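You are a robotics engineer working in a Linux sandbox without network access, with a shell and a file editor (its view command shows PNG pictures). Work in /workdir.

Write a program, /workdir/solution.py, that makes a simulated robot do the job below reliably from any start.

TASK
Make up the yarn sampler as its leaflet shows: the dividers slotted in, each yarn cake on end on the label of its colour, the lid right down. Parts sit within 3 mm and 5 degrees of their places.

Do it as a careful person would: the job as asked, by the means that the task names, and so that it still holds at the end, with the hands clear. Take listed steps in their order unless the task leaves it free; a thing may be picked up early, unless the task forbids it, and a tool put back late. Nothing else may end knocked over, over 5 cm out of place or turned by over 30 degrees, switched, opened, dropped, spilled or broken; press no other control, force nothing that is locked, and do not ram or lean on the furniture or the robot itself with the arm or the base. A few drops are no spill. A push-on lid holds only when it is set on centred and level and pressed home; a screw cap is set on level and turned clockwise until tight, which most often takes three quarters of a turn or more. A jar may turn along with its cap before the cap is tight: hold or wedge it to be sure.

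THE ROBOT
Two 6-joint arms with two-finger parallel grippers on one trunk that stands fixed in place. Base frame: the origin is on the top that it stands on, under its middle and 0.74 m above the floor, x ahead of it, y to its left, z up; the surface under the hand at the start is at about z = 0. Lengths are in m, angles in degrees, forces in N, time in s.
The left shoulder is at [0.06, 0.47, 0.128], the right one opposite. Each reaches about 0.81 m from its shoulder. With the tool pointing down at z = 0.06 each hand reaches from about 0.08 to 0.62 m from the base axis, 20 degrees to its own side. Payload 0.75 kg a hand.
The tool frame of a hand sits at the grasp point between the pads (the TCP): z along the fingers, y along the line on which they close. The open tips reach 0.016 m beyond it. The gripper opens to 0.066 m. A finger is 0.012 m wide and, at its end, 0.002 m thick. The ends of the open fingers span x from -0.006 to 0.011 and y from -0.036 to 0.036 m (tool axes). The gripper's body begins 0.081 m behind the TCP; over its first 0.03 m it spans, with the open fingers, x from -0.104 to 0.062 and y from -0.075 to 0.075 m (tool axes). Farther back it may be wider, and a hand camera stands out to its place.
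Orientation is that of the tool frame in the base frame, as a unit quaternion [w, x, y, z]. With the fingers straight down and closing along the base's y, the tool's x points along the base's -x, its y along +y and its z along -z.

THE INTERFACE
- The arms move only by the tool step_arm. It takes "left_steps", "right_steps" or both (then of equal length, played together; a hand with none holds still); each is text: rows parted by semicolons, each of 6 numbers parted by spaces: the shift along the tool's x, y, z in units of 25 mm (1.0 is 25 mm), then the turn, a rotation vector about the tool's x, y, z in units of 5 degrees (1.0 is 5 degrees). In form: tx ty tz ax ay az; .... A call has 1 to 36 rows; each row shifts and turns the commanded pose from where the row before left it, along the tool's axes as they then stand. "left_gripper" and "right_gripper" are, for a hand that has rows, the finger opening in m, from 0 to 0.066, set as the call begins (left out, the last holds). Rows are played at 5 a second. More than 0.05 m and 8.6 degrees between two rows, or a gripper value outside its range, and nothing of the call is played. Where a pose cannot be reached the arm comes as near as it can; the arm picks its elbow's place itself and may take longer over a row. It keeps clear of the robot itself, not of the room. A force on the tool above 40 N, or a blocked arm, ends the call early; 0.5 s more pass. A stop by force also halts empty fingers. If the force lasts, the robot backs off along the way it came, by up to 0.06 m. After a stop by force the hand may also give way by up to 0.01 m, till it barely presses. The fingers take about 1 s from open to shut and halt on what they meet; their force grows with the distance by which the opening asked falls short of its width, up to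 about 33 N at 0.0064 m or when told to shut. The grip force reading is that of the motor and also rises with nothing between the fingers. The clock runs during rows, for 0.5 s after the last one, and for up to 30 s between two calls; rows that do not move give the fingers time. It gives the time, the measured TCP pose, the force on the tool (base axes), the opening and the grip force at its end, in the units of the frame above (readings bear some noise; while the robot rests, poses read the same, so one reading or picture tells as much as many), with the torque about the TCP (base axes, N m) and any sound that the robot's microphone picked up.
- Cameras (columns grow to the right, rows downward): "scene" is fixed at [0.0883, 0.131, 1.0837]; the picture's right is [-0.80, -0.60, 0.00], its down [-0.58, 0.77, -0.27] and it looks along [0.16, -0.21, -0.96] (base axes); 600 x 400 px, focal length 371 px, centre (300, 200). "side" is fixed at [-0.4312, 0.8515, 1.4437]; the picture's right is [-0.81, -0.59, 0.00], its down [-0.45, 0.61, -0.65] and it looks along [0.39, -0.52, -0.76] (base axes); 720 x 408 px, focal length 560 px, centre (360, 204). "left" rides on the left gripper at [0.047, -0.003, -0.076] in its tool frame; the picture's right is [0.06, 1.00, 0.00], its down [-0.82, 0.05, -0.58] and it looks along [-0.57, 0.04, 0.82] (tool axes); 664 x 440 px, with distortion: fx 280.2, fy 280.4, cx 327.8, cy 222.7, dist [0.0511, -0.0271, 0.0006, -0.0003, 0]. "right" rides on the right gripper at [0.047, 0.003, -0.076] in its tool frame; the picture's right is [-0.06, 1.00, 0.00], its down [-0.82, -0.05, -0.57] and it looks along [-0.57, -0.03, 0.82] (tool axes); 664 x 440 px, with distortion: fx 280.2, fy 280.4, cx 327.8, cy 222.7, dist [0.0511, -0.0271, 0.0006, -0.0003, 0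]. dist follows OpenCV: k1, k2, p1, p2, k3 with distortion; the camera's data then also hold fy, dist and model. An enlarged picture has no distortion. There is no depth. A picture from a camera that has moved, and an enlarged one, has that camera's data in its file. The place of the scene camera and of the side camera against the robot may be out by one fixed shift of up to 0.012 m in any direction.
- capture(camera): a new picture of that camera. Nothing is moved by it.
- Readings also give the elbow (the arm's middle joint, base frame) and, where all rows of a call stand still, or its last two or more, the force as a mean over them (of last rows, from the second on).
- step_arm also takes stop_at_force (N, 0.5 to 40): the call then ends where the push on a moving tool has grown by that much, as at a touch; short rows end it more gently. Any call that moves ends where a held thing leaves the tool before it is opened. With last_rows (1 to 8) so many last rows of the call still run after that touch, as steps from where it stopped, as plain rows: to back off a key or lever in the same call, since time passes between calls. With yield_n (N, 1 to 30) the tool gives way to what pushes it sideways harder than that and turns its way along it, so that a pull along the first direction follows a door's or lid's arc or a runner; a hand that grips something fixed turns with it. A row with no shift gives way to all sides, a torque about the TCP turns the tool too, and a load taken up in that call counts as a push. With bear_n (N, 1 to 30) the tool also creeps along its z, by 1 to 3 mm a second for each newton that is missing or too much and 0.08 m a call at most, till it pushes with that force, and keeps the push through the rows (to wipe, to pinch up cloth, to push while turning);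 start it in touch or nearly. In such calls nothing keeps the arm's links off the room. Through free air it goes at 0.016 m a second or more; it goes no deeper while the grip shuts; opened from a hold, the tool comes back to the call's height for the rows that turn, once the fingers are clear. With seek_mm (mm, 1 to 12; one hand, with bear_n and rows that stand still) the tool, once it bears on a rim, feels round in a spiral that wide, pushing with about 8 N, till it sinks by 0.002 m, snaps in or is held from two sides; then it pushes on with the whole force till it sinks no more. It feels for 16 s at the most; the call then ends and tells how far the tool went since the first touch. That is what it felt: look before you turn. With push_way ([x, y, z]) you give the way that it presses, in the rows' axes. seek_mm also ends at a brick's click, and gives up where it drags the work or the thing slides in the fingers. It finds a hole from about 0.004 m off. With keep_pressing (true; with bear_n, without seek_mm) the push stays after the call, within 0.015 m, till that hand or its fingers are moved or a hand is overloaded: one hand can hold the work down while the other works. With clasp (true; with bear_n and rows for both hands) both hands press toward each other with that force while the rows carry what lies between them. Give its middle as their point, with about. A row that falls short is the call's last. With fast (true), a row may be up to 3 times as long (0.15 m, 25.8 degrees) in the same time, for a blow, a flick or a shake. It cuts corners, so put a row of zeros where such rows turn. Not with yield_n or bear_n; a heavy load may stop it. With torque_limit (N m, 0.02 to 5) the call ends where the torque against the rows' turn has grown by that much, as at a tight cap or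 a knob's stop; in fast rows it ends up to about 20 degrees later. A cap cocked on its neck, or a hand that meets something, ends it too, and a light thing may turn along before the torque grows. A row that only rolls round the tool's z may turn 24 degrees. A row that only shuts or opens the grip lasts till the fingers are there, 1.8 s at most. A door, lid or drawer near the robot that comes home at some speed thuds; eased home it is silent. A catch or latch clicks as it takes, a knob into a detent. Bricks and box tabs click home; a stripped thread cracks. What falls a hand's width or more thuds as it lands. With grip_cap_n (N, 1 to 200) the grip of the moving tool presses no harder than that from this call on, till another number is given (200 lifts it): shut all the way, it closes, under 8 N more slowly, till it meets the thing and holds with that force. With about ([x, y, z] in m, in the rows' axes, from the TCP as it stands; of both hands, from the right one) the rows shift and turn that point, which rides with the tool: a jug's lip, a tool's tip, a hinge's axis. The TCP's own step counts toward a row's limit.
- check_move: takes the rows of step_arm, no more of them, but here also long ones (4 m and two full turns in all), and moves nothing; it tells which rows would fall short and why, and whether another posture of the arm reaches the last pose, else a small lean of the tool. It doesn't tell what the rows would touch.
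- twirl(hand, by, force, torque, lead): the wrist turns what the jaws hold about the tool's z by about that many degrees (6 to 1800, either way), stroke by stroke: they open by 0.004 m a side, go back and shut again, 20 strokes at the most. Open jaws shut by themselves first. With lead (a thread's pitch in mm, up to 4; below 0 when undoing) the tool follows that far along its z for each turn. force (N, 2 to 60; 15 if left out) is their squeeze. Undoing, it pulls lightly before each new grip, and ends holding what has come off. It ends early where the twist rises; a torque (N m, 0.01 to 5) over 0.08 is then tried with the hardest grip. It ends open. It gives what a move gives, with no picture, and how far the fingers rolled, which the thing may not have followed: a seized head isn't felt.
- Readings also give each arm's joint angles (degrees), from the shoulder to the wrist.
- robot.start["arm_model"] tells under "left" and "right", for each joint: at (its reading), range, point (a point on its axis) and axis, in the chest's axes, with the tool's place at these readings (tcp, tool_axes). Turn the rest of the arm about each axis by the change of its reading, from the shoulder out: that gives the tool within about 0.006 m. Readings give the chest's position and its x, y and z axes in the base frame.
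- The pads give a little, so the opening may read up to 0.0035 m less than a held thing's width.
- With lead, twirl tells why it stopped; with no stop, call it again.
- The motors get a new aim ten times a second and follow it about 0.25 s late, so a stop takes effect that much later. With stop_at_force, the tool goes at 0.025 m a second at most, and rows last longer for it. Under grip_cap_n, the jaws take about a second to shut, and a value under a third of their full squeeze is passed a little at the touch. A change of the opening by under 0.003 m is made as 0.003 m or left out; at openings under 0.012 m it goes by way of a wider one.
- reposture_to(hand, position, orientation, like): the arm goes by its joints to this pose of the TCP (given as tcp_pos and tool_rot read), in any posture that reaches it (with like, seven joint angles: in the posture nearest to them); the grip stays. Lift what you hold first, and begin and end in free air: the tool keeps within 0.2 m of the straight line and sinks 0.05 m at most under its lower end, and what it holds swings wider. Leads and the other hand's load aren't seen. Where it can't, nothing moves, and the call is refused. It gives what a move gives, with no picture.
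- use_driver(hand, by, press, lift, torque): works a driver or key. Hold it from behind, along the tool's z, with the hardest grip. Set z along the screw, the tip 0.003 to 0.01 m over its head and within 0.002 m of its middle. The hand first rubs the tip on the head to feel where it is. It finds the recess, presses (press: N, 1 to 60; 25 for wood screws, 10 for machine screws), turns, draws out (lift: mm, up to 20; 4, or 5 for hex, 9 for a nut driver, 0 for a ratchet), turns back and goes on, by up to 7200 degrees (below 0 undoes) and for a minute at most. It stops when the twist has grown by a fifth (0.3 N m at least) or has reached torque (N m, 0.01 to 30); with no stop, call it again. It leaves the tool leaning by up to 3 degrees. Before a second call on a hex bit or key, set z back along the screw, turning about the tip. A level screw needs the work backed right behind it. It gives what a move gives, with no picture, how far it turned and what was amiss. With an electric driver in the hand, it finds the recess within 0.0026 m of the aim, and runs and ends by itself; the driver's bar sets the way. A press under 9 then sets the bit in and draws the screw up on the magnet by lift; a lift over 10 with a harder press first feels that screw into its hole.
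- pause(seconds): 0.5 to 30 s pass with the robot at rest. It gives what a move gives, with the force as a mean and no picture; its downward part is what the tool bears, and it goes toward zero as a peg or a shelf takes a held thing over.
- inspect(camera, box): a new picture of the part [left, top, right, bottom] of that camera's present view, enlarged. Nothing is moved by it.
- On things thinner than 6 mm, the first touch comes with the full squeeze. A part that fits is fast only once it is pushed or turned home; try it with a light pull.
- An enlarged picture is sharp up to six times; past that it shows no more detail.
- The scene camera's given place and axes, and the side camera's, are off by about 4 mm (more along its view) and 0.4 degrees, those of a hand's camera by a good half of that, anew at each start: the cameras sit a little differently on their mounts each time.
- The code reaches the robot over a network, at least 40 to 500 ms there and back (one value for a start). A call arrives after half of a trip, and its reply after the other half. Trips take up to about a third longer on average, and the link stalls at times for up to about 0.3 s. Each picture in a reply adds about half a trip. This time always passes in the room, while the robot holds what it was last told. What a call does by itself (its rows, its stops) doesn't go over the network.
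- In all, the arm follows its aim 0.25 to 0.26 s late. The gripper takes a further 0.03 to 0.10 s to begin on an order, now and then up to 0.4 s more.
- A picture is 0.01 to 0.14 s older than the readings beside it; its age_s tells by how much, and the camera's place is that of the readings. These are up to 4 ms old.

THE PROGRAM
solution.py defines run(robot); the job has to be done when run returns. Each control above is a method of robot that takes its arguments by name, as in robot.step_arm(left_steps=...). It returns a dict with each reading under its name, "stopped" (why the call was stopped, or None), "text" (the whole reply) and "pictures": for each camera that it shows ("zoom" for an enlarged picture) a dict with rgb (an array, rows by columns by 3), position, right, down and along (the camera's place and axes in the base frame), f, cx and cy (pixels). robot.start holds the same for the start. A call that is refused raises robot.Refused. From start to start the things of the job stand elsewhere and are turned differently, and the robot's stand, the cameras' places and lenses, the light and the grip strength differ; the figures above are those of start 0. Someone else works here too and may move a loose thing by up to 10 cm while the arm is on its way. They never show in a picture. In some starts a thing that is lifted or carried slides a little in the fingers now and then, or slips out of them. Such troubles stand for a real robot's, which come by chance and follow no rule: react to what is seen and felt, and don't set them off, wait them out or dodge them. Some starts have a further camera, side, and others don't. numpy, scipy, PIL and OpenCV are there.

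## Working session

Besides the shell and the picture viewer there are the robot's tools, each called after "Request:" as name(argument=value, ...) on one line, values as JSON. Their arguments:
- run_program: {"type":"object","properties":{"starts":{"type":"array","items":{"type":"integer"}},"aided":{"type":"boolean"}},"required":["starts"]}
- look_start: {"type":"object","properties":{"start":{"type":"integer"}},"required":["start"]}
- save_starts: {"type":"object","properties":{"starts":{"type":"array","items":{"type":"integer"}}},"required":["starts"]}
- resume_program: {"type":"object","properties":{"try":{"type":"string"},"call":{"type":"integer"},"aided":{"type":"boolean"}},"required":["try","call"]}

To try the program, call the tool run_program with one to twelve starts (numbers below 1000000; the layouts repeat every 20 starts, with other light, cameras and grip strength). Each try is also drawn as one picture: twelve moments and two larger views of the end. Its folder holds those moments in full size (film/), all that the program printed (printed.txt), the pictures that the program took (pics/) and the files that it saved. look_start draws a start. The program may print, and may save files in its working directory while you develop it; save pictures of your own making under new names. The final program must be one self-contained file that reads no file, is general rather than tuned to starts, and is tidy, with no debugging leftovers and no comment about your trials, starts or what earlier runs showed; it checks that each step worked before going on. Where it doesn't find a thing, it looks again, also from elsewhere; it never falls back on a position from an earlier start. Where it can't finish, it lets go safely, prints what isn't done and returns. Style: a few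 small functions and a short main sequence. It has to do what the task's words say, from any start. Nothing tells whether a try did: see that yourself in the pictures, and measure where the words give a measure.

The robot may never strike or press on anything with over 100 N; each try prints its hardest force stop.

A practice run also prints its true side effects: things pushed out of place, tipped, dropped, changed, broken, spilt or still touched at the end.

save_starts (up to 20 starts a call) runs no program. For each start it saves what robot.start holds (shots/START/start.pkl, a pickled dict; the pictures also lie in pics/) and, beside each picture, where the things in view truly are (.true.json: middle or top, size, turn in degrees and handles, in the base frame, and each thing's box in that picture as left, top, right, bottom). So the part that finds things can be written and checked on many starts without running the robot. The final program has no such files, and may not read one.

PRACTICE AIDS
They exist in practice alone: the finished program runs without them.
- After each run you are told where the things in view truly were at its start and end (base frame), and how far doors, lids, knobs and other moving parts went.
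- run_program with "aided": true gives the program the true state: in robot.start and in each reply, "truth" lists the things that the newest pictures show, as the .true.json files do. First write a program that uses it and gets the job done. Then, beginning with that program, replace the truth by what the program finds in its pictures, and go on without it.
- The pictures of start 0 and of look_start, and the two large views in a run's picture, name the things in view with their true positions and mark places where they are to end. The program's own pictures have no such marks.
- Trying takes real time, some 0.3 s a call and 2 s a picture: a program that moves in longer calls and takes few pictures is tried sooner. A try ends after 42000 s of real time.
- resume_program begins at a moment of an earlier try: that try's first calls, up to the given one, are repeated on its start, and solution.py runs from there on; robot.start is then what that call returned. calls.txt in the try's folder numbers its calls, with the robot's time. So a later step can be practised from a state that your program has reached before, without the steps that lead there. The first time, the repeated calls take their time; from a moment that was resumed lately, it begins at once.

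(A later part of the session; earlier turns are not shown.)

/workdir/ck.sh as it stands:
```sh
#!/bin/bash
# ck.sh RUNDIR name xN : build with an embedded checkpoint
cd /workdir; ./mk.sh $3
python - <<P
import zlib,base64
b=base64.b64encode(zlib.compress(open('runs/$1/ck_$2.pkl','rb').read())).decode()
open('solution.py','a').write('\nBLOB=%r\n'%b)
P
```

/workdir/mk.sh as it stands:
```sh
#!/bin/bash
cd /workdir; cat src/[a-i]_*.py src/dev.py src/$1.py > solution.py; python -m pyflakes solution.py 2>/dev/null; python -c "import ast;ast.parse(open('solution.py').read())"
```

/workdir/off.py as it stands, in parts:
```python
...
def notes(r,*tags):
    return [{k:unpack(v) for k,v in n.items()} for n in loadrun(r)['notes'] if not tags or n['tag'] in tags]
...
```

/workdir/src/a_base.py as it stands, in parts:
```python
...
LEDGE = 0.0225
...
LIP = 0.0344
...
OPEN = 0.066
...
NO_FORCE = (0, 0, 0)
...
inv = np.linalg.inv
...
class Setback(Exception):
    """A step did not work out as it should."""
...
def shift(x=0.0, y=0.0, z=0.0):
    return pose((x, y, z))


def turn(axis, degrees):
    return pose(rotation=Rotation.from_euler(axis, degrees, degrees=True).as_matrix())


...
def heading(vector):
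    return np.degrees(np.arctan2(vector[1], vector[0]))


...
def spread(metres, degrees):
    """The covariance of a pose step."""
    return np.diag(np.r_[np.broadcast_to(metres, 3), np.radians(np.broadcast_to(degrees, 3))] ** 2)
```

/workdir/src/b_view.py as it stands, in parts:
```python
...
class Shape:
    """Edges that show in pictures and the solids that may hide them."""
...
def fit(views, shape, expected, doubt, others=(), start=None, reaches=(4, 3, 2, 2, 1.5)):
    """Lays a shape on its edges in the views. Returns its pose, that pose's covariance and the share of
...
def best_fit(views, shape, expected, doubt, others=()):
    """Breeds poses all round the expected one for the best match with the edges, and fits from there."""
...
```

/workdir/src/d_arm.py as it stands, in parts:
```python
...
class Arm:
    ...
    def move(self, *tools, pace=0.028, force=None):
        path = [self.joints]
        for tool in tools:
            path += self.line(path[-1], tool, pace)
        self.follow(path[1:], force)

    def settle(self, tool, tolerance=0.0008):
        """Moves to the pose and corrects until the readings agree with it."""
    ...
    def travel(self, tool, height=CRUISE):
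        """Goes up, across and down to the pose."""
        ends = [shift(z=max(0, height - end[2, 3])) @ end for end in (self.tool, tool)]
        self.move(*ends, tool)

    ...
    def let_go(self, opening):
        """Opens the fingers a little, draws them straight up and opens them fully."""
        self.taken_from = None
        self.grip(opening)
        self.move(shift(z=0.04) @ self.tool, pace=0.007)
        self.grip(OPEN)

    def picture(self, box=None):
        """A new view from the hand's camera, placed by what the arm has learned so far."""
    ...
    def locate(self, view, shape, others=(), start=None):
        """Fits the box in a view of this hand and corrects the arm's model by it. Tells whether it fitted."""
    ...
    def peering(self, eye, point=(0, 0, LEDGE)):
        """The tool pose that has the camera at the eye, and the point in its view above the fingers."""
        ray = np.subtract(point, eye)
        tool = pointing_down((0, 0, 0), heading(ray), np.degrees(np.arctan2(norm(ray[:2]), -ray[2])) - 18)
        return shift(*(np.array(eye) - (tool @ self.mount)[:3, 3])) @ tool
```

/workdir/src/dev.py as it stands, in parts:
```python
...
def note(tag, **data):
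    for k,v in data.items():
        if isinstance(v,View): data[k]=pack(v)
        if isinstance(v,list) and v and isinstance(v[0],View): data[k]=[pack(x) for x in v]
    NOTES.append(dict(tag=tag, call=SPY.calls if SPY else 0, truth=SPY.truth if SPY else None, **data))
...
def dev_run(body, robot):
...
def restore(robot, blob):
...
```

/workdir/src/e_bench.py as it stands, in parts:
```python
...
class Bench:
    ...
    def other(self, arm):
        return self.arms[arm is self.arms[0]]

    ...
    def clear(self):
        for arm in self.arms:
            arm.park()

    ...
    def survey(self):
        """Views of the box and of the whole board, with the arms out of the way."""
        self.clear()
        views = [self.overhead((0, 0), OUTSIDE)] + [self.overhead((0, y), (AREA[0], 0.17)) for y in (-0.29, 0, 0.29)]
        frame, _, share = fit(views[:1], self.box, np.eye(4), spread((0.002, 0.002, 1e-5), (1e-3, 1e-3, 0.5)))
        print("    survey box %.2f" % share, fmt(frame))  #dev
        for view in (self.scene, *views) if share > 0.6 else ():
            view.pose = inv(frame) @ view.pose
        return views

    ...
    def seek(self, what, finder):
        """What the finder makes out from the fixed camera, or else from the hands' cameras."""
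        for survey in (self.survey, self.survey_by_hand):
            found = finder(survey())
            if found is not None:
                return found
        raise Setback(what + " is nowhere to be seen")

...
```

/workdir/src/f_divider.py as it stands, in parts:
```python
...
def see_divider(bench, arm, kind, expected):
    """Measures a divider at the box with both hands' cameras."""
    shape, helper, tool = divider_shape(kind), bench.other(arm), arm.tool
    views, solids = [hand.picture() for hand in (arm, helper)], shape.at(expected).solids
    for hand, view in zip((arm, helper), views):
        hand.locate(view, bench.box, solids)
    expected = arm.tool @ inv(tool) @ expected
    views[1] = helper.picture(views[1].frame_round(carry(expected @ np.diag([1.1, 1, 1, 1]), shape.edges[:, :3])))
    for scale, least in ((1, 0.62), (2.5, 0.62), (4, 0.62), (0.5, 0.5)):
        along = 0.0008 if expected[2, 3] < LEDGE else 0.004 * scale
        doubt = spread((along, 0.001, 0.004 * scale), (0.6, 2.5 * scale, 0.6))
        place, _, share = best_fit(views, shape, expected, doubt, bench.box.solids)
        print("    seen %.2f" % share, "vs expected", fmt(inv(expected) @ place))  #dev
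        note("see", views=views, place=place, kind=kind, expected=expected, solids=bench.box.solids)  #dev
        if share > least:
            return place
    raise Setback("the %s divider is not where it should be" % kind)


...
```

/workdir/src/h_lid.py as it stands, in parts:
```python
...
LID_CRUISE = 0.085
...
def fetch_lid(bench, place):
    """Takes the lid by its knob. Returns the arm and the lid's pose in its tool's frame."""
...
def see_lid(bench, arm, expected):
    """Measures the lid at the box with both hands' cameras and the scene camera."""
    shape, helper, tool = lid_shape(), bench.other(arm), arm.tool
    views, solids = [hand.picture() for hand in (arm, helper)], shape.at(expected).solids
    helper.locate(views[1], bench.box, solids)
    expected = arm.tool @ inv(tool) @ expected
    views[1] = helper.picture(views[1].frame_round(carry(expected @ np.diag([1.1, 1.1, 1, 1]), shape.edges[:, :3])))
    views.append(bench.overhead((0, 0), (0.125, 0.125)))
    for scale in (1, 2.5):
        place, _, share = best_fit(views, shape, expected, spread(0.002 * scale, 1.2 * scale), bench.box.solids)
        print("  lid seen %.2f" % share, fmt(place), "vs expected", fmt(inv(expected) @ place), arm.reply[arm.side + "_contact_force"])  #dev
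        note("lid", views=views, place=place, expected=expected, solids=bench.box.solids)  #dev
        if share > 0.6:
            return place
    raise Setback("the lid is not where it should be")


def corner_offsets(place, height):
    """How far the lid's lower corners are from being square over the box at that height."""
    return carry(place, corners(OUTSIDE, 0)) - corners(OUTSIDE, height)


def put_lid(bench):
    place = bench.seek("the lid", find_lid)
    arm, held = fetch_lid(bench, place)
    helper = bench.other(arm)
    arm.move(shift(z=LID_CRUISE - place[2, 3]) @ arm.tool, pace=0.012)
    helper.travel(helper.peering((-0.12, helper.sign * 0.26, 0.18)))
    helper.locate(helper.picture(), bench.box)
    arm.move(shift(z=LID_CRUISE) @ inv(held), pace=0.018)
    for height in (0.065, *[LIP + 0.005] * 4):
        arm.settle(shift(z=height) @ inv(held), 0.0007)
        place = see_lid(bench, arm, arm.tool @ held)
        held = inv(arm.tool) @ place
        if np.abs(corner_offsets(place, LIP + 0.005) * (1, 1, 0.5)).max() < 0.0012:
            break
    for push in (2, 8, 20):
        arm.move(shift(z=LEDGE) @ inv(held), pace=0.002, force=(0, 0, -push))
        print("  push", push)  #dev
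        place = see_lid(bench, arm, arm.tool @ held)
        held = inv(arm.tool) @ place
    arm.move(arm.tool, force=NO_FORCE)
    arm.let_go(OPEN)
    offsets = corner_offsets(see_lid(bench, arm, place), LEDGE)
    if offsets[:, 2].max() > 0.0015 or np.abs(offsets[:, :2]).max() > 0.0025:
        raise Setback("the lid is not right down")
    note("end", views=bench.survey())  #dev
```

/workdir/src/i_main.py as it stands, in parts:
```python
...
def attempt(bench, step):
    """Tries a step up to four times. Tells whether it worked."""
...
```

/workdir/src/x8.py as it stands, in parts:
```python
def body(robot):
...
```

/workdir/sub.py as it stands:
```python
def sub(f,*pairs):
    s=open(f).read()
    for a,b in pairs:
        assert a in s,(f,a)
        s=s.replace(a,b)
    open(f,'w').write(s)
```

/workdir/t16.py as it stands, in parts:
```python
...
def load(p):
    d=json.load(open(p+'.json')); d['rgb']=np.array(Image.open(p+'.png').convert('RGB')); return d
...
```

```bash
cd /workdir && python - <<'E'
import glob,re,numpy as np
np.set_printoptions(suppress=True, precision=1, linewidth=200)
num=lambda s:np.array([float(x) for x in re.findall(r'-?\d+\.?\d*(?:e[-+]?\d+)?',s)])
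for f in sorted(glob.glob('runs/02[1-3]*/log.txt')):
    rows=[];
    for l in open(f):
        m=re.match(r'  lid seen (\S+) (\[.*?\])',l)
        if m: rows.append(num(m.group(2)))
    if len(rows)>4: print(f[5:-8],len(rows)-4,'hover',rows[-5],' | '.join('%5.1f %4.1f'%(r[2],np.hypot(r[3],r[4])) for r in rows[-4:]),rows[-4],rows[-1][:2])
E
grep -n "lid" runs/023_start1161/log.txt | tail -15
```

```text
021_start128 2 hover [-0.3 -0.1 38.7 -0.1  0.1 -0.1]  22.1  0.6 |  20.3  0.1 |  19.8  0.1 |  19.8  0.1 [-0.2 -0.2 22.1 -0.4 -0.5 -0. ] [-0.  1.]
021_start149 2 hover [ 0.7  0.2 40.5  0.3 -0.3 -0.1]  23.9  1.5 |  21.0  0.2 |  20.8  0.2 |  19.8  0.2 [ 0.9 -0.3 23.9  1.5  0.3  0.1] [0.4 0.6]
021_start171 3 hover [ 0.8 -0.6 39.6  0.1  0.1  0.2]  22.1  0.1 |  22.2  0.1 |  22.0  0.1 |  22.1  0.1 [ 0.7 -0.2 22.1  0.1  0.   0.1] [ 0.1 -0. ]
021_start220 2 hover [ 0.4  0.5 39.3 -0.  -0.2  0.1]  22.3  0.1 |  22.3  0.1 |  22.2  0.1 |  22.4  0.1 [-0.9  0.5 22.3  0.1 -0.   0.1] [-0.7  0.4]
021_start241 2 hover [-0.4 -0.2 39.   0.4 -0.1 -0. ]  22.1  0.2 |  22.0  0.2 |  22.1  0.2 |  22.2  0.2 [-0.1 -0.1 22.1  0.2 -0.1 -0. ] [-0.   0.4]
021_start262 5 hover [-1.2  0.7 38.8 -0.1  0.1  0.1]  23.8  1.6 |  21.6  0.4 |  21.3  0.1 |  21.3  0.0 [-0.2  0.3 23.8 -1.6 -0.  -0.1] [-0.7  1.4]
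021_start283 5 hover [-0.6 -1.6 38.8 -0.2 -0.1 -0.2]  22.2  0.7 |  21.1  0.4 |  20.4  0.1 |  20.4  0.1 [ 0.2 -0.2 22.2  0.6  0.3  0.3] [0.3 0.1]
021_start304 4 hover [-0.7 -0.3 40.5  0.2  0.1  0.3]  24.2  1.9 |  20.8  0.1 |  20.0  0.3 |  20.0  0.2 [ 0.3 -0.1 24.2  1.9  0.   0.1] [0.  2.1]
021_start339 2 hover [ 0.5  0.6 39.2  0.1  0.1  0.1]  21.6  0.2 |  21.6  0.2 |  21.7  0.3 |  20.8  0.3 [-0.7  0.6 21.6  0.2  0.1  0.1] [-0.9  0.7]
022_start401 5 hover [-1.3 -0.6 40.3  0.3 -0.1  0.1]  25.9  2.4 |  20.9  0.3 |  21.8  0.2 |  21.0  0.4 [-0.4 -0.7 25.9  2.4  0.1  0.1] [-0.1 -0.1]
022_start422 2 hover [-0.2 -0.7 39.7  0.2  0.1  0.1]  23.8  1.4 |  21.7  0.1 |  21.9  0.2 |  21.4  0.4 [ 0.9 -1.2 23.8  1.4 -0.  -0.6] [ 0.3 -0.4]
022_start443 2 hover [-0.6  0.2 40.7  0.1 -0.  -0.2]  23.3  0.2 |  20.2  0.2 |  20.9  0.3 |  20.9  0.3 [ 0.1  0.3 23.3  0.1 -0.2 -0.2] [0. 1.]
022_start464 2 hover [ 0.6 -0.6 39.1 -0.   0.  -0. ]  27.8  3.5 |  21.6  0.2 |  20.4  0.3 |  20.8  0.3 [ 0.3 -0.7 27.8  3.5 -0.1 -0.4] [ 0.9 -0.4]
022_start485 2 hover [ 0.2 -0.5 38.8 -0.1  0.   0.1]  21.4  0.2 |  21.4  0.2 |  21.8  0.1 |  21.1  0.3 [ 0.4  0.6 21.4 -0.2  0.   0.1] [0.2 0.7]
022_start506 4 hover [-0.1 -0.3 39.5  0.1  0.1 -0.1]  20.9  0.4 |  21.1  0.3 |  21.1  0.3 |  21.6  0.1 [ 0.3  0.5 20.9 -0.3  0.1  0.2] [-0.4  1. ]
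022_start548 2 hover [-0.9 -0.6 39.4  0.1 -0.   0. ]  20.9  0.3 |  20.5  0.2 |  20.3  0.1 |  20.4  0.2 [-0.1  0.3 20.9 -0.1  0.2  0.2] [-0.1  0.1]
022_start569 2 hover [ 0.1  0.7 39.3  0.  -0.4 -0.2]  22.8  0.6 |  21.0  0.1 |  20.4  0.1 |  20.7  0.2 [-0.6  1.2 22.8  0.6  0.1  0.3] [0.5 0.5]
022_start590 3 hover [ 0.4 -0.6 38.7 -0.   0.1  0.2]  21.8  0.1 |  21.6  0.1 |  21.0  0.3 |  21.6  0.2 [-0.3  0.9 21.8  0.1  0.1  0.1] [-0.2  1.2]
022_start632 3 hover [ 0.8 -0.2 38.4  0.   0.1 -0.1]  23.7  1.0 |  21.9  0.1 |  21.4  0.3 |  21.1  0.3 [ 0.4 -0.2 23.7  0.6  0.8  0. ] [ 0.3 -0.3]
023_start1013 5 hover [ 0.5 -1.7 40.  -0.1  0.1  0. ]  28.3  3.4 |  21.3  0.2 |  20.7  0.2 |  20.9  0.2 [ 0.6 -1.  28.3  3.4  0.4 -0.5] [0.1 0. ]
023_start1034 4 hover [ 0.9 -0.2 38.   0.1 -0.  -0.1]  22.1  0.1 |  22.3  0.2 |  22.2  0.2 |  22.3  0.2 [-0.   0.1 22.1  0.1 -0.  -0.1] [ 0.7 -0.3]
023_start1055 3 hover [ 0.4 -0.7 40.4 -0.   0.1  0. ]  21.7  0.3 |  20.5  0.1 |  20.3  0.1 |  20.5  0.1 [-0.4 -0.2 21.7  0.2 -0.2 -0. ] [-0.4  0.6]
023_start1076 2 hover [ 0.2  0.4 39.4  0.1 -0.1 -0.2]  21.3  0.2 |  20.6  0.2 |  20.5  0.2 |  21.2  0.2 [-0.5  0.7 21.3  0.1 -0.   0.1] [-0.5  0.7]
023_start1097 2 hover [-0.7  0.6 38.4  0.3  0.1  0. ]  20.1  0.3 |  20.1  0.2 |  19.8  0.3 |  20.0  0.2 [-0.1  0.3 20.1 -0.3 -0.  -0. ] [-0.3  0.8]
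023_start1118 4 hover [ 0.6 -0.4 39.3 -0.1  0.   0. ]  22.6  0.7 |  21.3  0.1 |  21.2  0.2 |  20.8  0.3 [ 0.5  0.3 22.6  0.6  0.2 -0. ] [-0.5  1.2]
023_start1139 2 hover [-0.5 -0.7 40.1  0.1  0.1 -0. ]  21.1  0.3 |  21.0  0.3 |  20.9  0.3 |  21.5  0.2 [ 1.   0.1 21.1  0.3 -0.1 -0. ] [-0.5 -0.4]
023_start1161 2 hover [-0.1  0.  39.   0.3  0.1 -0.1]  27.5  3.3 |  27.9  3.5 |  27.8  3.5 |  20.5  0.4 [ 1.5 -1.7 27.5 -0.3  3.3  0.4] [-1.3 -0.9]
023_start1182 3 hover [ 0.7  0.3 40.2  0.3  0.3 -0.1]  22.0  0.1 |  21.9  0.1 |  21.4  0.3 |  21.7  0.1 [-0.2  0.3 22.   0.   0.1 -0.1] [-0.3  0.7]
023_start1203 3 hover [ 1.1  1.2 39.3  0.2 -0.1  0. ]  22.0  0.3 |  20.8  0.2 |  21.0  0.2 |  21.1  0.3 [-0.3 -0.1 22.   0.3  0.1  0.1] [-0.1 -0.1]
023_start1225 2 hover [ 0.2 -0.3 40.4  0.1 -0.2 -0.1]  22.9  0.1 |  22.9  0.2 |  22.8  0.2 |  22.7  0.1 [-0.5 -0.8 22.9 -0.1  0.1  0.1] [-0.4 -0.5]
17:    lid [(array([ -0.11, 294.16,  -0.89,   0.16,   0.23, -82.17]), 0.88), (array([  4.05, 301.29,   1.01,   0.53,  -0.17,   7.77]), 0.66), (array([-7.98,  0.05,  4.89, -0.47,  0.42, -0.08]), 0.66)]
54:    lid [(array([ -0.79, 293.7 ,  -1.05,   0.21,   0.25, -82.09]), 0.9), (array([  3.32, 300.64,   1.01,   0.48,  -0.2 ,   7.89]), 0.65), (array([-9.43,  0.06,  9.23, -0.54,  1.06, -0.12]), 0.67)]
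90:    lid [(array([ -0.78, 293.76,  -1.13,   0.29,   0.31, -82.07]), 0.91), (array([  3.28, 300.62,   1.02,   0.52,  -0.19,   7.86]), 0.66), (array([-9.99, -1.25, 10.61, -0.46,  1.34, -0.04]), 0.66)]
134:    lid [(array([ -0.84, 293.68,  -1.05,   0.29,   0.32, -82.07]), 0.9), (array([  3.3 , 300.46,   1.  ,   0.41,  -0.18,   7.82]), 0.67), (array([-8.97, -1.35,  5.73, -0.43,  0.55, -0.02]), 0.68)]
407:== the lid 622
410:    lid [(array([ -0.89, 293.57,  -0.96,   0.2 ,   0.25, -82.06]), 0.9), (array([  3.2 , 300.62,   1.07,   0.49,  -0.18,   7.87]), 0.65), (array([-10.68,  -1.29,   9.24,  -0.57,   1.13,   0.01]), 0.67)]
412:  lid by hand 0.99 [ 1.02 -1.18  0.21 -0.07  0.18 -0.12]
413:  gripped the lid's knob left 0.0229 22.5
416:  lid seen 0.66 [-1.64  0.58 60.16  0.14  0.31  0.23] vs expected [-0.35 -2.01 -0.2  -0.97 -0.17  0.12] [-1.5, 0.8, -4.8]
418:  lid seen 0.60 [-0.05  0.   39.01  0.32  0.1  -0.05] vs expected [-0.31  0.31  0.6   0.1   0.11 -0.01] [-0.2, 0.1, -4.2]
421:  lid seen 0.62 [ 1.52 -1.72 27.47 -0.32  3.29  0.4 ] vs expected [-3.19 -0.09 -0.44  0.29  3.54 -0.2 ] [0.0, -1.1, 7.3]
424:  lid seen 0.69 [ 1.21 -1.29 27.91 -0.02  3.45  0.48] vs expected [-3.47  0.26  1.79  0.56  3.76  0.1 ] [8.0, -12.3, 7.5]
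427:  lid seen 0.66 [ 1.15 -0.91 27.75 -0.02  3.45  0.44] vs expected [-2.88 -0.24  1.16  0.6   3.43 -0.24] [11.1, -17.4, 15.2]
430:  lid seen 0.63 [-1.27 -0.91 20.51  0.36 -0.18  0.07] vs expected [-2.97  0.35 -7.58  0.26 -3.49 -0.38] [1.5, -4.5, -1.0]
```

```bash
cd /workdir && python - <<'E'
from sub import sub
sub('src/h_lid.py',
('''    for scale in (1, 2.5):
        place, _, share = best_fit(views, shape, expected, spread(0.002 * scale, 1.2 * scale), bench.box.solids)''',
'''    for scale, least in ((1, 0.6), (2.5, 0.6), (0.7, 0.5)):
        place, _, share = best_fit(views, shape, expected, spread(0.002 * scale, 1.2 * scale), bench.box.solids)'''),
('''        if share > 0.6:
            return place
    raise Setback("the lid is not where it should be")''',
'''        if share > least:
            return place
    raise Setback("the lid is not where it should be")'''))
s=open('src/h_lid.py').read()
i=s.index('def put_lid')
s=s[:i]+'''def aim_lid(bench, arm, held, heights):
    """Brings the lid square over the lip by way of these heights. Returns its pose in the tool's frame."""
    for height in heights:
        arm.settle(shift(z=height) @ inv(held), 0.0007)
        place = see_lid(bench, arm, arm.tool @ held)
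        held = inv(arm.tool) @ place
        if np.abs(corner_offsets(place, heights[-1]) * (1, 1, 0.5)).max() < 0.0012:
            break
    return held


def press_lid(bench, arm, held, pushes):
    """Pushes the lid toward its seat with each force in turn. Returns its pose in the tool's frame."""
    for push in pushes:
        arm.move(shift(z=LEDGE) @ inv(held), pace=0.002, force=(0, 0, -push))
        print("  push", push)  #dev
        place = see_lid(bench, arm, arm.tool @ held)
        held = inv(arm.tool) @ place
    return held


def put_lid(bench):
    place = bench.seek("the lid", find_lid)
    arm, held = fetch_lid(bench, place)
    helper = bench.other(arm)
    arm.move(shift(z=LID_CRUISE - place[2, 3]) @ arm.tool, pace=0.012)
    helper.travel(helper.peering((-0.12, helper.sign * 0.26, 0.18)))
    helper.locate(helper.picture(), bench.box)
    arm.move(shift(z=LID_CRUISE) @ inv(held), pace=0.018)
    held = aim_lid(bench, arm, held, [0.065])
    for _ in range(4):
        held = press_lid(bench, arm, aim_lid(bench, arm, held, [LIP + 0.005] * 4), (2, 8))
        if np.ptp(corner_offsets(arm.tool @ held, LEDGE)[:, 2]) < 0.005:
            break
        # One side hangs on the lip: lift the lid and aim again.
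        arm.move(arm.tool, force=NO_FORCE)
        arm.move(shift(z=0.016) @ arm.tool, pace=0.003)
    place = arm.tool @ press_lid(bench, arm, held, [20])
    arm.move(arm.tool, force=NO_FORCE)
    arm.let_go(OPEN)
    offsets = corner_offsets(see_lid(bench, arm, place), LEDGE)
    if offsets[:, 2].max() > 0.0015 or np.abs(offsets[:, :2]).max() > 0.0025:
        raise Setback("the lid is not right down")
    note("end", views=bench.survey())  #dev


'''
open('src/h_lid.py','w').write(s)
E
grep -n CHECKPOINT runs/023_start1161/log.txt | tail -2; cat src/x9.py src/x8.py
```

```text
405:CHECKPOINT 14 call 618
408:CHECKPOINT 15 call 622
def body(robot):
    bench = restore(robot, BLOB)
    for yarn in YARNS:
        print("==",yarn,robot.calls)
        put_cake(bench,yarn)
    bench.clear()
    checkpoint(bench,'cake')
    put_lid(bench)
    bench.clear()
def run(robot): dev_run(body,robot)
def body(robot):
    bench = Bench(robot)
    for arm in bench.arms: arm.unfold()
    bench.find_box()
    for arm in bench.arms: bench.calibrate(arm)
    for kind in ("pale","dark"):
        for _ in range(2):
            print("==",kind,robot.calls)
            put_divider(bench,kind)
    bench.clear()
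    checkpoint(bench,'div')
    for yarn in YARNS:
        print("==",yarn,robot.calls)
        put_cake(bench,yarn)
    bench.clear()
    checkpoint(bench,'cake')
    put_lid(bench)
    bench.clear()
def run(robot): dev_run(body,robot)
```

```bash
cd /workdir && python - <<'E'
from sub import sub
sub('src/h_lid.py',
('''    place = arm.tool @ press_lid(bench, arm, held, [20])
''','''    held = press_lid(bench, arm, held, [20])
    place = arm.tool @ held
'''))
open('src/x11.py','w').write('''def body(robot):
    bench = restore(robot, BLOB)
    print(attempt(bench, put_lid))
    bench.clear()
def run(robot): dev_run(body,robot)
''')
E
./ck.sh 023_start1161 15 x11; ls runs | tail -14; tail -3 runs/023_start1161/calls.txt; sed -n 620,625p runs/023_start1161/calls.txt | cut -c1-150
```

```text
022_start611
022_start632
023_start1013
023_start1034
023_start1055
023_start1076
023_start1097
023_start1118
023_start1139
023_start1140
023_start1161
023_start1182
023_start1203
023_start1225
688 1114.2 s inspect
689 1114.5 s inspect
690 1114.7 s inspect
620 1017.3 s inspect
621 1017.5 s inspect
622 1017.7 s inspect
623 1019.4 s inspect
624 1019.6 s inspect
625 1019.8 s inspect
```

Request:
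resume_program(try="023_start1161", call=622)

```text
start 1161: the program ran to its end; ended at 1113 s after 67 calls; force stops 0; side effects: none; picture: runs/024_start1161/film.png
truly, at the start (base frame, m): pale divider middle [0.198, 0.068, 0.027], turned -90.0 degrees; dark divider middle [0.475, 0.068, 0.027], turned -90.0 degrees; pale divider middle [0.198, -0.156, 0.027], turned -90.0 degrees; dark divider middle [0.475, -0.156, 0.027], turned -90.0 degrees; sample cake middle [0.333, -0.383, 0.033], turned -90.0 degrees; sample cake middle [0.415, -0.219, 0.033], turned -50.0 degrees; sample cake middle [0.251, -0.301, 0.033], turned -10.0 degrees; sample cake middle [0.415, -0.383, 0.033], turned 30.0 degrees; sample cake middle [0.251, -0.219, 0.033], turned 70.0 degrees; sample cake middle [0.333, -0.219, 0.033], turned 110.0 degrees; sample cake middle [0.415, -0.301, 0.033], turned 150.0 degrees; sample cake middle [0.251, -0.383, 0.033], turned -170.0 degrees; sample cake middle [0.333, -0.301, 0.033], turned -130.0 degrees; sampler lid middle [0.335, 0.25, 0.041], turned -172.0 degrees; finishing basket middle [0.625, 0.725, 0.04], turned -90.0 degrees; yellow baby jumper middle [0.622, 0.741, 0.029], its own corners (two of the hem, then the upper outer ends) [[0.581, 0.812, 0.006], [0.688, 0.63, 0.009], [0.673, 0.77, 0.008], [0.665, 0.769, 0.005]], the middle of its top edge [0.659, 0.798, 0.019], 21% lying open
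truly, at the end (base frame, m): pale divider middle [0.304, -0.045, 0.032], turned -90.0 degrees; dark divider middle [0.334, -0.013, 0.032], turned 0.0 degrees; pale divider middle [0.364, -0.045, 0.032], turned -90.0 degrees; dark divider middle [0.334, -0.077, 0.032], turned 180.0 degrees; sample cake middle [0.395, 0.02, 0.038], turned -67.0 degrees; sample cake middle [0.395, -0.045, 0.038], turned -43.0 degrees; sample cake middle [0.394, -0.109, 0.038], turned -12.0 degrees; sample cake middle [0.336, 0.019, 0.038], turned 59.0 degrees; sample cake middle [0.335, -0.044, 0.038], turned 59.0 degrees; sample cake middle [0.335, -0.109, 0.038], turned 109.0 degrees; sample cake middle [0.275, 0.02, 0.038], turned 166.0 degrees; sample cake middle [0.275, -0.044, 0.038], turned -152.0 degrees; sample cake middle [0.276, -0.109, 0.038], turned -121.0 degrees; sampler lid middle [0.335, -0.045, 0.063], turned 90.0 degrees; yellow baby jumper middle [0.622, 0.741, 0.029], its own corners (two of the hem, then the upper outer ends) [[0.581, 0.812, 0.006], [0.688, 0.63, 0.009], [0.673, 0.77, 0.008], [0.665, 0.769, 0.005]], the middle of its top edge [0.659, 0.798, 0.019], 21% lying open; finishing basket middle [0.625, 0.725, 0.04], turned -90.0 degrees
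```

```bash
cd /workdir; cut -c1-170 runs/024_start1161/log.txt
```

```text
    survey box 0.53 [-1.12  0.58 -0.    0.    0.    0.03]
    lid [(array([ -0.92, 293.6 ,  -0.95,   0.22,   0.28, -82.06]), 0.9), (array([ -7.93, 299.23,  -0.35,   0.62,   0.14,   7.85]), 0.69), (array([-9.83, -1.27,  6.85, -0.
  plan left [ -0.92 293.6   -0.95   0.3   -0.23  97.94] [ -0.22   1.5   59.43 109.45 126.42 -15.38]
  lid by hand 0.98 [ 0.72 -1.31  0.46 -0.09  0.22 -0.11]
  gripped the lid's knob left 0.0229 21.8
    locate right 0.73 [ 0.22  0.63  0.59  0.08  0.02 -0.02]
    locate right 0.71 [ 0.09  0.22  0.09  0.01 -0.01  0.01]
  lid seen 0.67 [ 1.25 -2.7  60.27 -0.42 -0.55  0.26] vs expected [-0.21 -1.2  -0.12 -0.54 -0.37  0.12] [9.0, -15.9, -0.3]
    locate right 0.88 [0.02 0.38 0.   0.   0.02 0.  ]
  lid seen 0.59 [ 0.8  -0.37 38.96  0.39 -0.09  0.04] vs expected [-0.23 -0.2   0.48  0.05  0.19  0.02] [3.1, -5.0, -2.7]
  lid seen 0.56 [ 0.9  -0.46 39.03  0.39 -0.14  0.05] vs expected [-0.13 -0.28  0.55  0.05  0.14  0.02] [3.1, -5.0, -2.7]
  lid seen 0.60 [ 0.81 -0.36 38.97  0.38 -0.07  0.03] vs expected [-0.22 -0.19  0.48  0.05  0.21  0.01] [3.1, -5.0, -2.7]
  push 2
    locate right 0.85 [ 0.04  0.25  0.   -0.   -0.01  0.02]
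  lid seen 0.63 [ 1.27 -2.57 33.12 -0.04  0.72  0.4 ] vs expected [-1.55  0.77  0.38  0.96  1.21 -0.17] [5.9, -9.5, 5.8]
  push 8
    first share 0.58
    locate right 0.58 [-0.26  0.23  0.2   0.02  0.01  0.01]
  lid seen 0.60 [-0.33 -1.5  20.99 -1.06 -0.31 -0.2 ] vs expected [ 1.24 -1.31 -1.27 -1.29 -0.45 -0.07] [5.6, -10.1, 5.4]
  push 20
    first share 0.63
    locate right 0.64 [-0.12 -0.07  0.07  0.    0.01 -0.  ]
  lid seen 0.62 [-0.45 -1.13 21.31 -0.78 -0.24 -0.09] vs expected [ 0.49 -1.72  1.76 -1.38 -0.66  0.1 ] [2.0, -1.9, 15.4]
    first share 0.50
    locate right 0.49 [-0.01 -0.17  0.   -0.01 -0.   -0.  ]
  lid seen 0.56 [-0.36 -1.96 21.06  0.13 -0.23  0.  ] vs expected [-0.77 -0.14 -0.32  0.84  0.13  0.06] [-0.2, 0.8, -4.4]
  lid seen 0.56 [-0.34 -1.93 21.04  0.15 -0.23 -0.  ] vs expected [-0.75 -0.11 -0.34  0.86  0.13  0.05] [-0.2, 0.8, -4.4]
  lid seen 0.56 [-0.34 -1.87 21.01  0.15 -0.24 -0.01] vs expected [-0.75 -0.05 -0.37  0.86  0.12  0.04] [-0.2, 0.8, -4.4]
    survey box 0.38 [-1.04  0.57 -0.   -0.    0.    0.08]
True
```

View /workdir/runs/024_start1161/film.png

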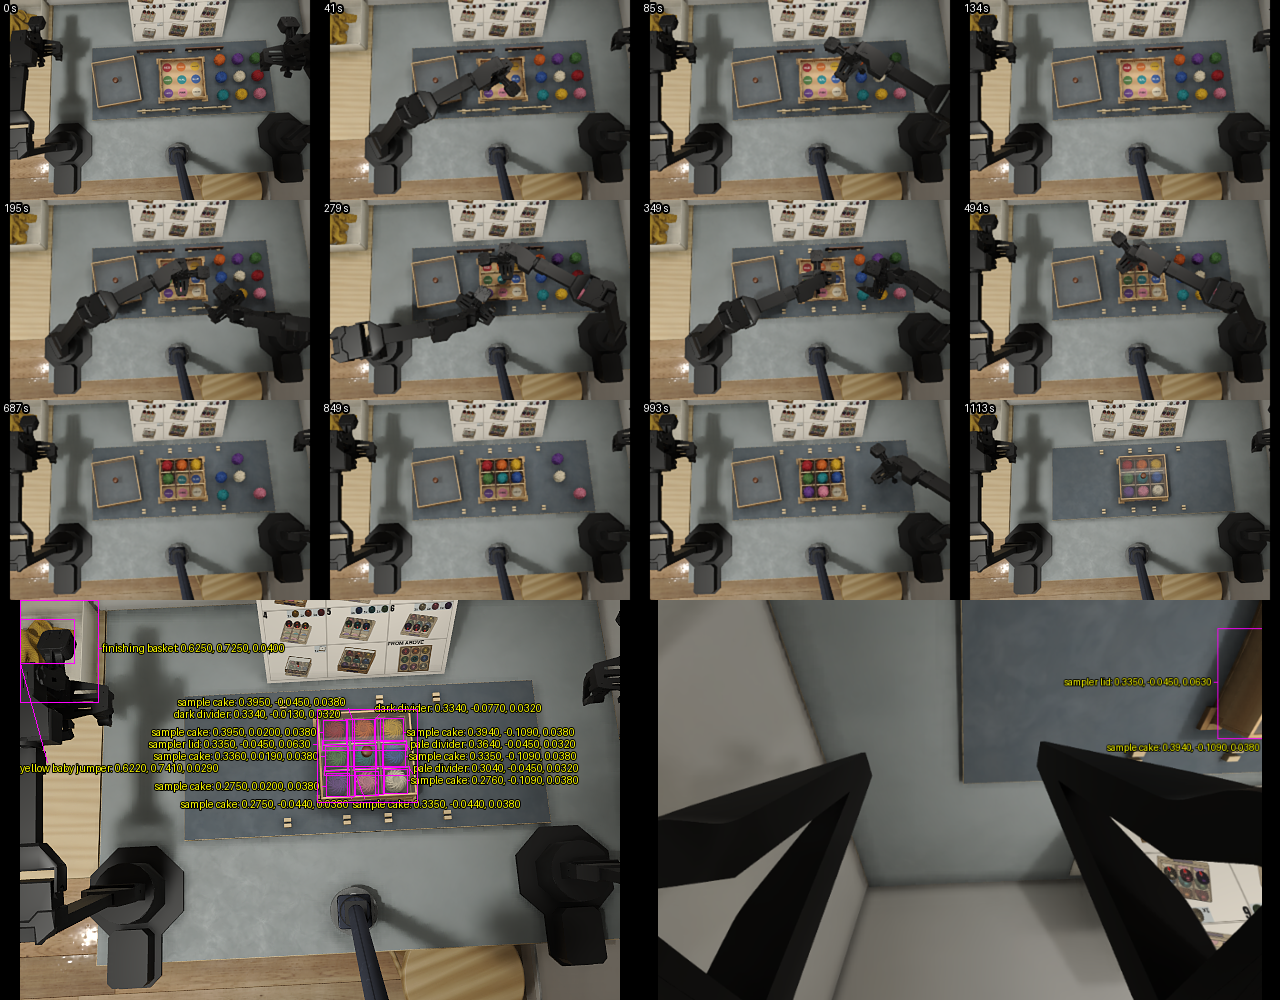

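```bash
cd /workdir && python - <<'E'
import glob,re,numpy as np
np.set_printoptions(suppress=True, precision=1, linewidth=220)
num=lambda s:np.array([float(x) for x in re.findall(r'-?\d+\.?\d*(?:e[-+]?\d+)?',s)])
for f in sorted(glob.glob('runs/023*/log.txt')):
    rows=[]
    for l in open(f):
        m=re.match(r'    survey box (\S+) (\[.*?\])',l)
        if m: v=num(m.group(2)); rows.append('%s(%.1f,%.1f)'%(m.group(1)[1:],v[0],v[1]))
    print(f[5:-8],' '.join(rows[:6]),'...',' '.join(rows[-8:]))
E
cat t27.py
```

```text
023_start1013 .96(-0.0,-0.0) .82(-0.0,-0.3) .87(0.2,-0.2) .91(-1.1,-0.3) .87(-0.2,0.1) .86(0.2,0.1) ... .85(0.0,-0.0) .83(-0.0,0.0) .86(0.0,0.0) .83(-0.0,0.0) .82(0.0,-0.2) .83(0.0,0.0) .83(0.0,-0.0) .69(-0.2,0.6)
023_start1034 .98(0.0,-0.0) .86(-0.6,0.3) .92(-0.3,-1.1) .91(-0.1,0.2) .90(-0.2,-0.2) .90(0.1,-0.0) ... .86(-0.0,-0.0) .87(0.0,0.0) .81(-0.0,-0.1) .83(-0.0,-0.0) .80(-0.1,-0.1) .81(-0.0,-0.0) .81(-0.0,0.0) .70(0.0,0.1)
023_start1055 .99(0.0,-0.0) .86(-0.2,-0.8) .86(0.1,0.9) .91(-0.7,-0.5) .90(-0.2,-0.1) .89(0.3,-0.0) ... .80(-0.0,0.0) .81(-0.0,-0.0) .83(-0.0,0.0) .82(0.0,-0.1) .84(-0.0,-0.0) .85(-0.0,0.0) .85(-0.0,0.0) .65(-0.4,0.5)
023_start1076 .99(-0.0,-0.1) .94(0.0,0.8) .59(-0.3,-0.8) .54(-0.8,-0.6) .79(-0.8,-1.2) .89(-0.0,-0.3) ... .86(-0.0,-0.0) .87(0.0,0.0) .85(0.0,0.0) .87(0.0,0.0) .85(-0.0,0.0) .87(0.0,0.0) .87(-0.0,-0.0) .64(-0.0,0.5)
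023_start1097 .98(0.0,-0.0) .94(-0.2,0.1) .86(0.1,0.8) .88(-0.8,-0.1) .89(-0.1,0.0) .88(-0.0,-0.0) ... .79(0.0,-0.0) .80(0.0,0.0) .75(-0.1,-0.1) .76(0.0,-0.0) .76(-0.1,-0.4) .77(-0.0,-0.0) .77(0.0,-0.0) .72(-0.3,0.4)
023_start1118 .99(0.1,0.0) .88(0.0,-0.9) .66(-0.2,-0.2) .93(-0.4,0.2) .91(-0.3,0.1) .90(-0.0,-0.0) ... .89(-0.0,-0.0) .88(-0.0,-0.0) .89(-0.0,-0.0) .89(0.0,-0.0) .88(0.0,0.0) .90(0.0,0.0) .90(-0.0,-0.0) .51(-0.1,-0.0)
023_start1139 .98(-0.0,-0.0) .91(-0.2,0.8) .61(-0.2,0.0) .89(-0.5,-1.5) .89(0.1,-0.0) .84(-0.0,-0.0) ... .80(-0.1,-0.0) .82(0.0,-0.0) .79(0.0,-0.0) .81(-0.0,0.0) .78(0.0,0.0) .80(-0.0,-0.0) .80(-0.0,0.0) .58(-0.1,0.2)
023_start1140 .98(-0.0,0.0) .86(-0.2,0.9) .59(-0.0,0.4) .81(-0.1,-0.7) .86(-0.6,-1.0) .83(-0.1,-0.1) ... .98(-0.0,0.0) .86(-0.2,0.9) .59(-0.0,0.4) .81(-0.1,-0.7) .86(-0.6,-1.0) .83(-0.1,-0.1)
023_start1161 .98(0.0,0.1) .93(0.3,0.6) .56(0.0,0.5) .49(-0.7,0.3) .22(-0.2,0.3) .23(-0.4,0.4) ... .50(-1.1,0.6) .50(-1.1,0.6) .49(-1.1,0.5) .48(-1.1,0.5) .50(-1.1,0.6) .52(-1.1,0.6) .52(-1.1,0.6) .40(-0.5,-0.8)
023_start1182 .97(-0.0,-0.0) .93(-0.0,-0.8) .53(0.7,0.0) .49(-0.8,0.5) .67(-0.9,1.0) .84(-0.1,0.3) ... .76(0.0,0.0) .75(-0.0,0.0) .76(-0.0,0.0) .74(0.0,0.0) .75(0.0,0.0) .75(0.0,-0.0) .76(0.0,-0.0) .60(-0.0,0.5)
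023_start1203 .97(-0.0,-0.0) .86(-0.6,-0.9) .58(-0.4,0.1) .57(-0.4,0.1) .86(-0.5,1.4) .90(0.0,0.2) ... .87(0.0,-0.0) .89(0.0,0.0) .87(0.0,0.0) .89(0.0,0.0) .87(0.0,-0.0) .89(0.0,0.0) .89(0.0,0.0) .65(-0.2,0.1)
023_start1225 .98(-0.0,0.0) .95(-0.1,0.8) .62(-0.2,0.4) .61(-0.7,0.3) .60(0.1,0.1) .57(0.1,0.1) ... .63(-0.0,-0.0) .64(-0.0,0.0) .63(-0.0,-0.0) .63(-0.0,0.0) .64(0.0,0.0) .65(0.0,0.0) .65(0.0,0.0) .52(-0.1,0.3)
import re,glob,numpy as np,sys
np.set_printoptions(suppress=True,precision=1,linewidth=200)
num=lambda s:np.array(re.findall(r'-?\d+\.?\d*(?:e-?\d+)?',s),float)
rows=[]
for f in sorted(glob.glob('runs/%s*/log.txt'%sys.argv[1])):
    L=open(f).read().split('\n'); cur=None
    for l in L:
        if l.startswith('  plan') and '[' not in l: p=l.split(); cur=dict(f=f[5:16],side=p[1],lean=int(p[2]),yaw=float(p[3]),c=[],d=[],src=last)
        elif l.startswith('    cake') and cur and 'None' not in l: cur['c'].append(num(l)[3:5]); cur['y']=l.split()[1]
        elif l.startswith('  down') and cur: cur['d'].append(num(l))
        elif l.startswith('  scene'):
            last=num(l)
            if cur and cur['d']: cur['s']=last[:2]; rows.append(cur)
            cur=None
def al(v,yaw): c,s=np.cos(np.radians(yaw)),np.sin(np.radians(yaw)); return np.array([c*v[0]+s*v[1],-s*v[0]+c*v[1]])
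for lean in (4,8,12,16):
    R=[r for r in rows if r['lean']==lean and np.hypot(*r['src'][:2])>20]
    if not R: continue
    A=np.array([np.r_[al(r['c'][0],r['yaw']),al(r['c'][1],r['yaw']),al(r['c'][2],42),al(r['d'][-1],42),al(r['s']-r['d'][-1][:2],42),al(r['s'],42)] for r in R])
    print(lean,len(R),'hover-scene|grip|boxhover|own final|scene-own|scene\n  mean',A.mean(0),'\n  sd  ',A.std(0))
for f in sorted({r['f'] for r in rows}):
    R=[r for r in rows if r['f']==f and np.hypot(*r['src'][:2])>20]
    print(f,'hover',np.array([al(r['c'][0],r['yaw'])[0] for r in R]),'scene-own',np.array([al(r['s']-r['d'][-1][:2],42)[0] for r in R]))
print('regrips')
for r in rows:
    if np.hypot(*r['src'][:2])<20: print(r['f'],r['y'],r['side'],r['src'][:2],'own',r['c'][0],r['d'][-1][:2],'->',r['s'])
```

```bash
cd /workdir && cat > t53.py <<'E'
from off import *
import time
rng=np.random.default_rng(0)
doubt=spread((0.002, 0.002, 1e-5), (1e-3, 1e-3, 0.5))
for r in ['023_start1161','023_start1225','023_start1182','023_start1013','023_start1076']:
    N=notes(r,'survey')
    for n,ck in ((N[0],'5'),(N[-1],'15')):
        b=pickle.load(open('runs/%s/ck_%s.pkl'%(r,ck),'rb'))['box']; box=Shape([b[0]],b[1])
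        out=[]
        for k in range(4):
            e=shift(*(rng.uniform(-2,2,2)*1e-3*(k>0)))
            a=fit(n['views'][:1],box,e,doubt); t=time.time(); c=best_fit(n['views'][:1],box,e,doubt)
            out.append('%.2f(%4.1f %4.1f)/%.2f(%4.1f %4.1f %4.1f)'%(a[2],*a[0][:2,3]*1e3,c[2],*c[0][:2,3]*1e3,heading(c[0][:3,0])))
        print(r,ck,' '.join(out),'%.2f s'%(time.time()-t))
E
python t53.py
```

```text
023_start1161 5 0.22(-0.3  0.3)/0.84(-1.3 -1.5  0.0) 0.85(-1.3 -1.5)/0.83(-1.2 -1.5  0.1) 0.31( 1.0  1.4)/0.83(-1.2 -1.5  0.1) 0.41( 0.9  0.8)/0.84(-1.3 -1.5  0.0) 0.46 s
023_start1161 15 0.52(-1.1  0.6)/0.86(-1.2 -1.4  0.0) 0.64( 1.0 -1.4)/0.85(-1.2 -1.4  0.0) 0.64( 1.0 -1.4)/0.85(-1.2 -1.4  0.1) 0.64( 1.0 -1.4)/0.86(-1.2 -1.4  0.0) 0.40 s
023_start1225 5 0.60( 0.1  0.1)/0.86( 0.1 -1.9 -0.0) 0.52( 0.1 -0.3)/0.89( 0.1 -1.9 -0.0) 0.60(-1.8 -1.9)/0.87( 0.1 -1.9 -0.0) 0.60( 0.1  0.2)/0.86( 0.1 -1.9 -0.0) 0.43 s
023_start1225 15 0.65( 0.0  0.0)/0.82(-0.0 -2.1 -0.0) 0.44( 2.3  1.5)/0.82(-0.0 -2.1  0.0) 0.56( 0.0  0.5)/0.82(-0.0 -2.1 -0.0) 0.65( 0.0 -0.0)/0.82(-0.0 -2.1 -0.0) 0.58 s
023_start1182 5 0.84(-0.0  0.3)/0.84(-0.0  0.3 -0.0) 0.84(-0.1  0.2)/0.85(-0.0  0.3 -0.0) 0.52(-0.1  0.7)/0.84(-0.0  0.3 -0.0) 0.53( 1.8  0.2)/0.84(-0.0  0.3 -0.0) 0.39 s
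023_start1182 15 0.75( 0.0  0.0)/0.75(-0.0  0.1  0.0) 0.75( 0.0 -0.0)/0.75( 0.0 -0.0  0.0) 0.48(-0.0  1.5)/0.74( 0.0  0.1  0.0) 0.72(-0.1  0.1)/0.73( 0.1  0.1  0.0) 0.50 s
023_start1013 5 0.87(-0.0  0.0)/0.87( 0.0 -0.0  0.0) 0.88( 0.0 -0.0)/0.88( 0.0  0.0  0.0) 0.51( 0.2 -1.4)/0.88( 0.0  0.0  0.0) 0.58(-0.1 -0.4)/0.88( 0.0  0.0  0.0) 0.47 s
023_start1013 15 0.83(-0.0 -0.0)/0.84( 0.0 -0.0 -0.0) 0.55(-0.1 -2.1)/0.83(-0.0 -0.0  0.0) 0.84(-0.0 -0.0)/0.84(-0.0 -0.0 -0.0) 0.64(-1.8  0.0)/0.84(-0.0 -0.0 -0.0) 0.44 s
023_start1076 5 0.91(-0.0 -0.3)/0.90(-0.0 -0.3 -0.0) 0.62(-0.0  1.7)/0.91(-0.0 -0.3 -0.0) 0.88(-0.0 -0.4)/0.91(-0.0 -0.3 -0.0) 0.62( 0.0  1.7)/0.91(-0.0 -0.3 -0.0) 0.48 s
023_start1076 15 0.87(-0.0  0.0)/0.87( 0.0 -0.0  0.0) 0.87( 0.0 -0.0)/0.87(-0.0 -0.0  0.0) 0.66( 0.0  2.1)/0.87( 0.0  0.0  0.0) 0.71( 2.1 -0.0)/0.87( 0.0  0.0  0.0) 0.38 s
```

```bash
cd /workdir && python - <<'E'
from sub import sub
sub('src/e_bench.py',
('''frame, _, share = fit(views[:1], self.box, np.eye(4), spread((0.002''','''frame, _, share = best_fit(views[:1], self.box, np.eye(4), spread((0.002'''))
E
./mk.sh x10; cat layouts.txt | head -30
```

```text
== 0 ['scene', 'right', 'left', 'side'] [0.2874, 0.0025, 0.221] [0.3761, -0.4459, 0.2899] [0.0001, -0.0002, 0.1281] [0.0883 0.131  1.0837] 370.6
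    dark divider [0.475, -0.156, 0.027] [0.175, 0.004, 0.032] -90.0 0 {}
    dark divider [0.475, 0.068, 0.027] [0.175, 0.004, 0.032] -90.0 0 {}
    pale divider [0.198, -0.156, 0.027] [0.187, 0.004, 0.032] -90.0 0 {}
    pale divider [0.198, 0.068, 0.027] [0.187, 0.004, 0.032] -90.0 0 {}
    sample cake [0.251, -0.383, 0.033] [0.05, 0.05, 0.044] -170.0 0 {}
    sample cake [0.251, -0.301, 0.033] [0.05, 0.05, 0.044] -10.0 0 {}
    sample cake [0.258, -0.202, 0.033] [0.05, 0.05, 0.044] 85.0 0 {}
    sample cake [0.333, -0.383, 0.033] [0.05, 0.05, 0.044] -90.0 0 {}
    sample cake [0.333, -0.301, 0.033] [0.05, 0.05, 0.044] -130.0 0 {}
    sample cake [0.333, -0.219, 0.033] [0.05, 0.05, 0.044] 110.0 0 {}
    sample cake [0.415, -0.383, 0.033] [0.05, 0.05, 0.044] 30.0 0 {}
    sample cake [0.415, -0.301, 0.033] [0.05, 0.05, 0.044] 150.0 0 {}
    sample cake [0.415, -0.219, 0.033] [0.05, 0.05, 0.044] -50.0 0 {}
    sampler board [0.34, -0.044, 0.011] [0.82, 0.34, 0.021] -90.0 0 {}
    sampler box [0.335, -0.044, 0.028] [0.205, 0.193, 0.034] -90.0 0 {}
    sampler lid [0.332, 0.303, 0.041] [0.205, 0.193, 0.059] -173.0 0 {}
== 1 ['scene', 'right', 'left', 'side'] [0.2884, -0.0006, 0.2248] [0.29, -0.3024, 0.3016] [-0.0001, 0.0001, 0.1279] [0.01   0.0662 1.0639] 473.0
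    dark divider [0.475, -0.156, 0.027] [0.175, 0.004, 0.032] -90.0 0 {}
    dark divider [0.475, 0.068, 0.027] [0.175, 0.004, 0.032] -90.0 0 {}
    pale divider [0.198, -0.156, 0.027] [0.187, 0.004, 0.032] -90.0 0 {}
    pale divider [0.198, 0.068, 0.027] [0.187, 0.004, 0.032] -90.0 0 {}
    sample cake [0.251, -0.383, 0.033] [0.05, 0.05, 0.044] -170.0 0 {}
    sample cake [0.251, -0.301, 0.033] [0.05, 0.05, 0.044] -10.0 0 {}
    sample cake [0.251, -0.219, 0.033] [0.05, 0.05, 0.044] 70.0 0 {}
    sample cake [0.333, -0.383, 0.033] [0.05, 0.05, 0.044] -90.0 0 {}
    sample cake [0.333, -0.301, 0.033] [0.05, 0.05, 0.044] -130.0 0 {}
    sample cake [0.333, -0.219, 0.033] [0.05, 0.05, 0.044] 110.0 0 {}
    sample cake [0.415, -0.383, 0.033] [0.05, 0.05, 0.044] 30.0 0 {}
    sample cake [0.415, -0.301, 0.033] [0.05, 0.05, 0.044] 150.0 0 {}
```

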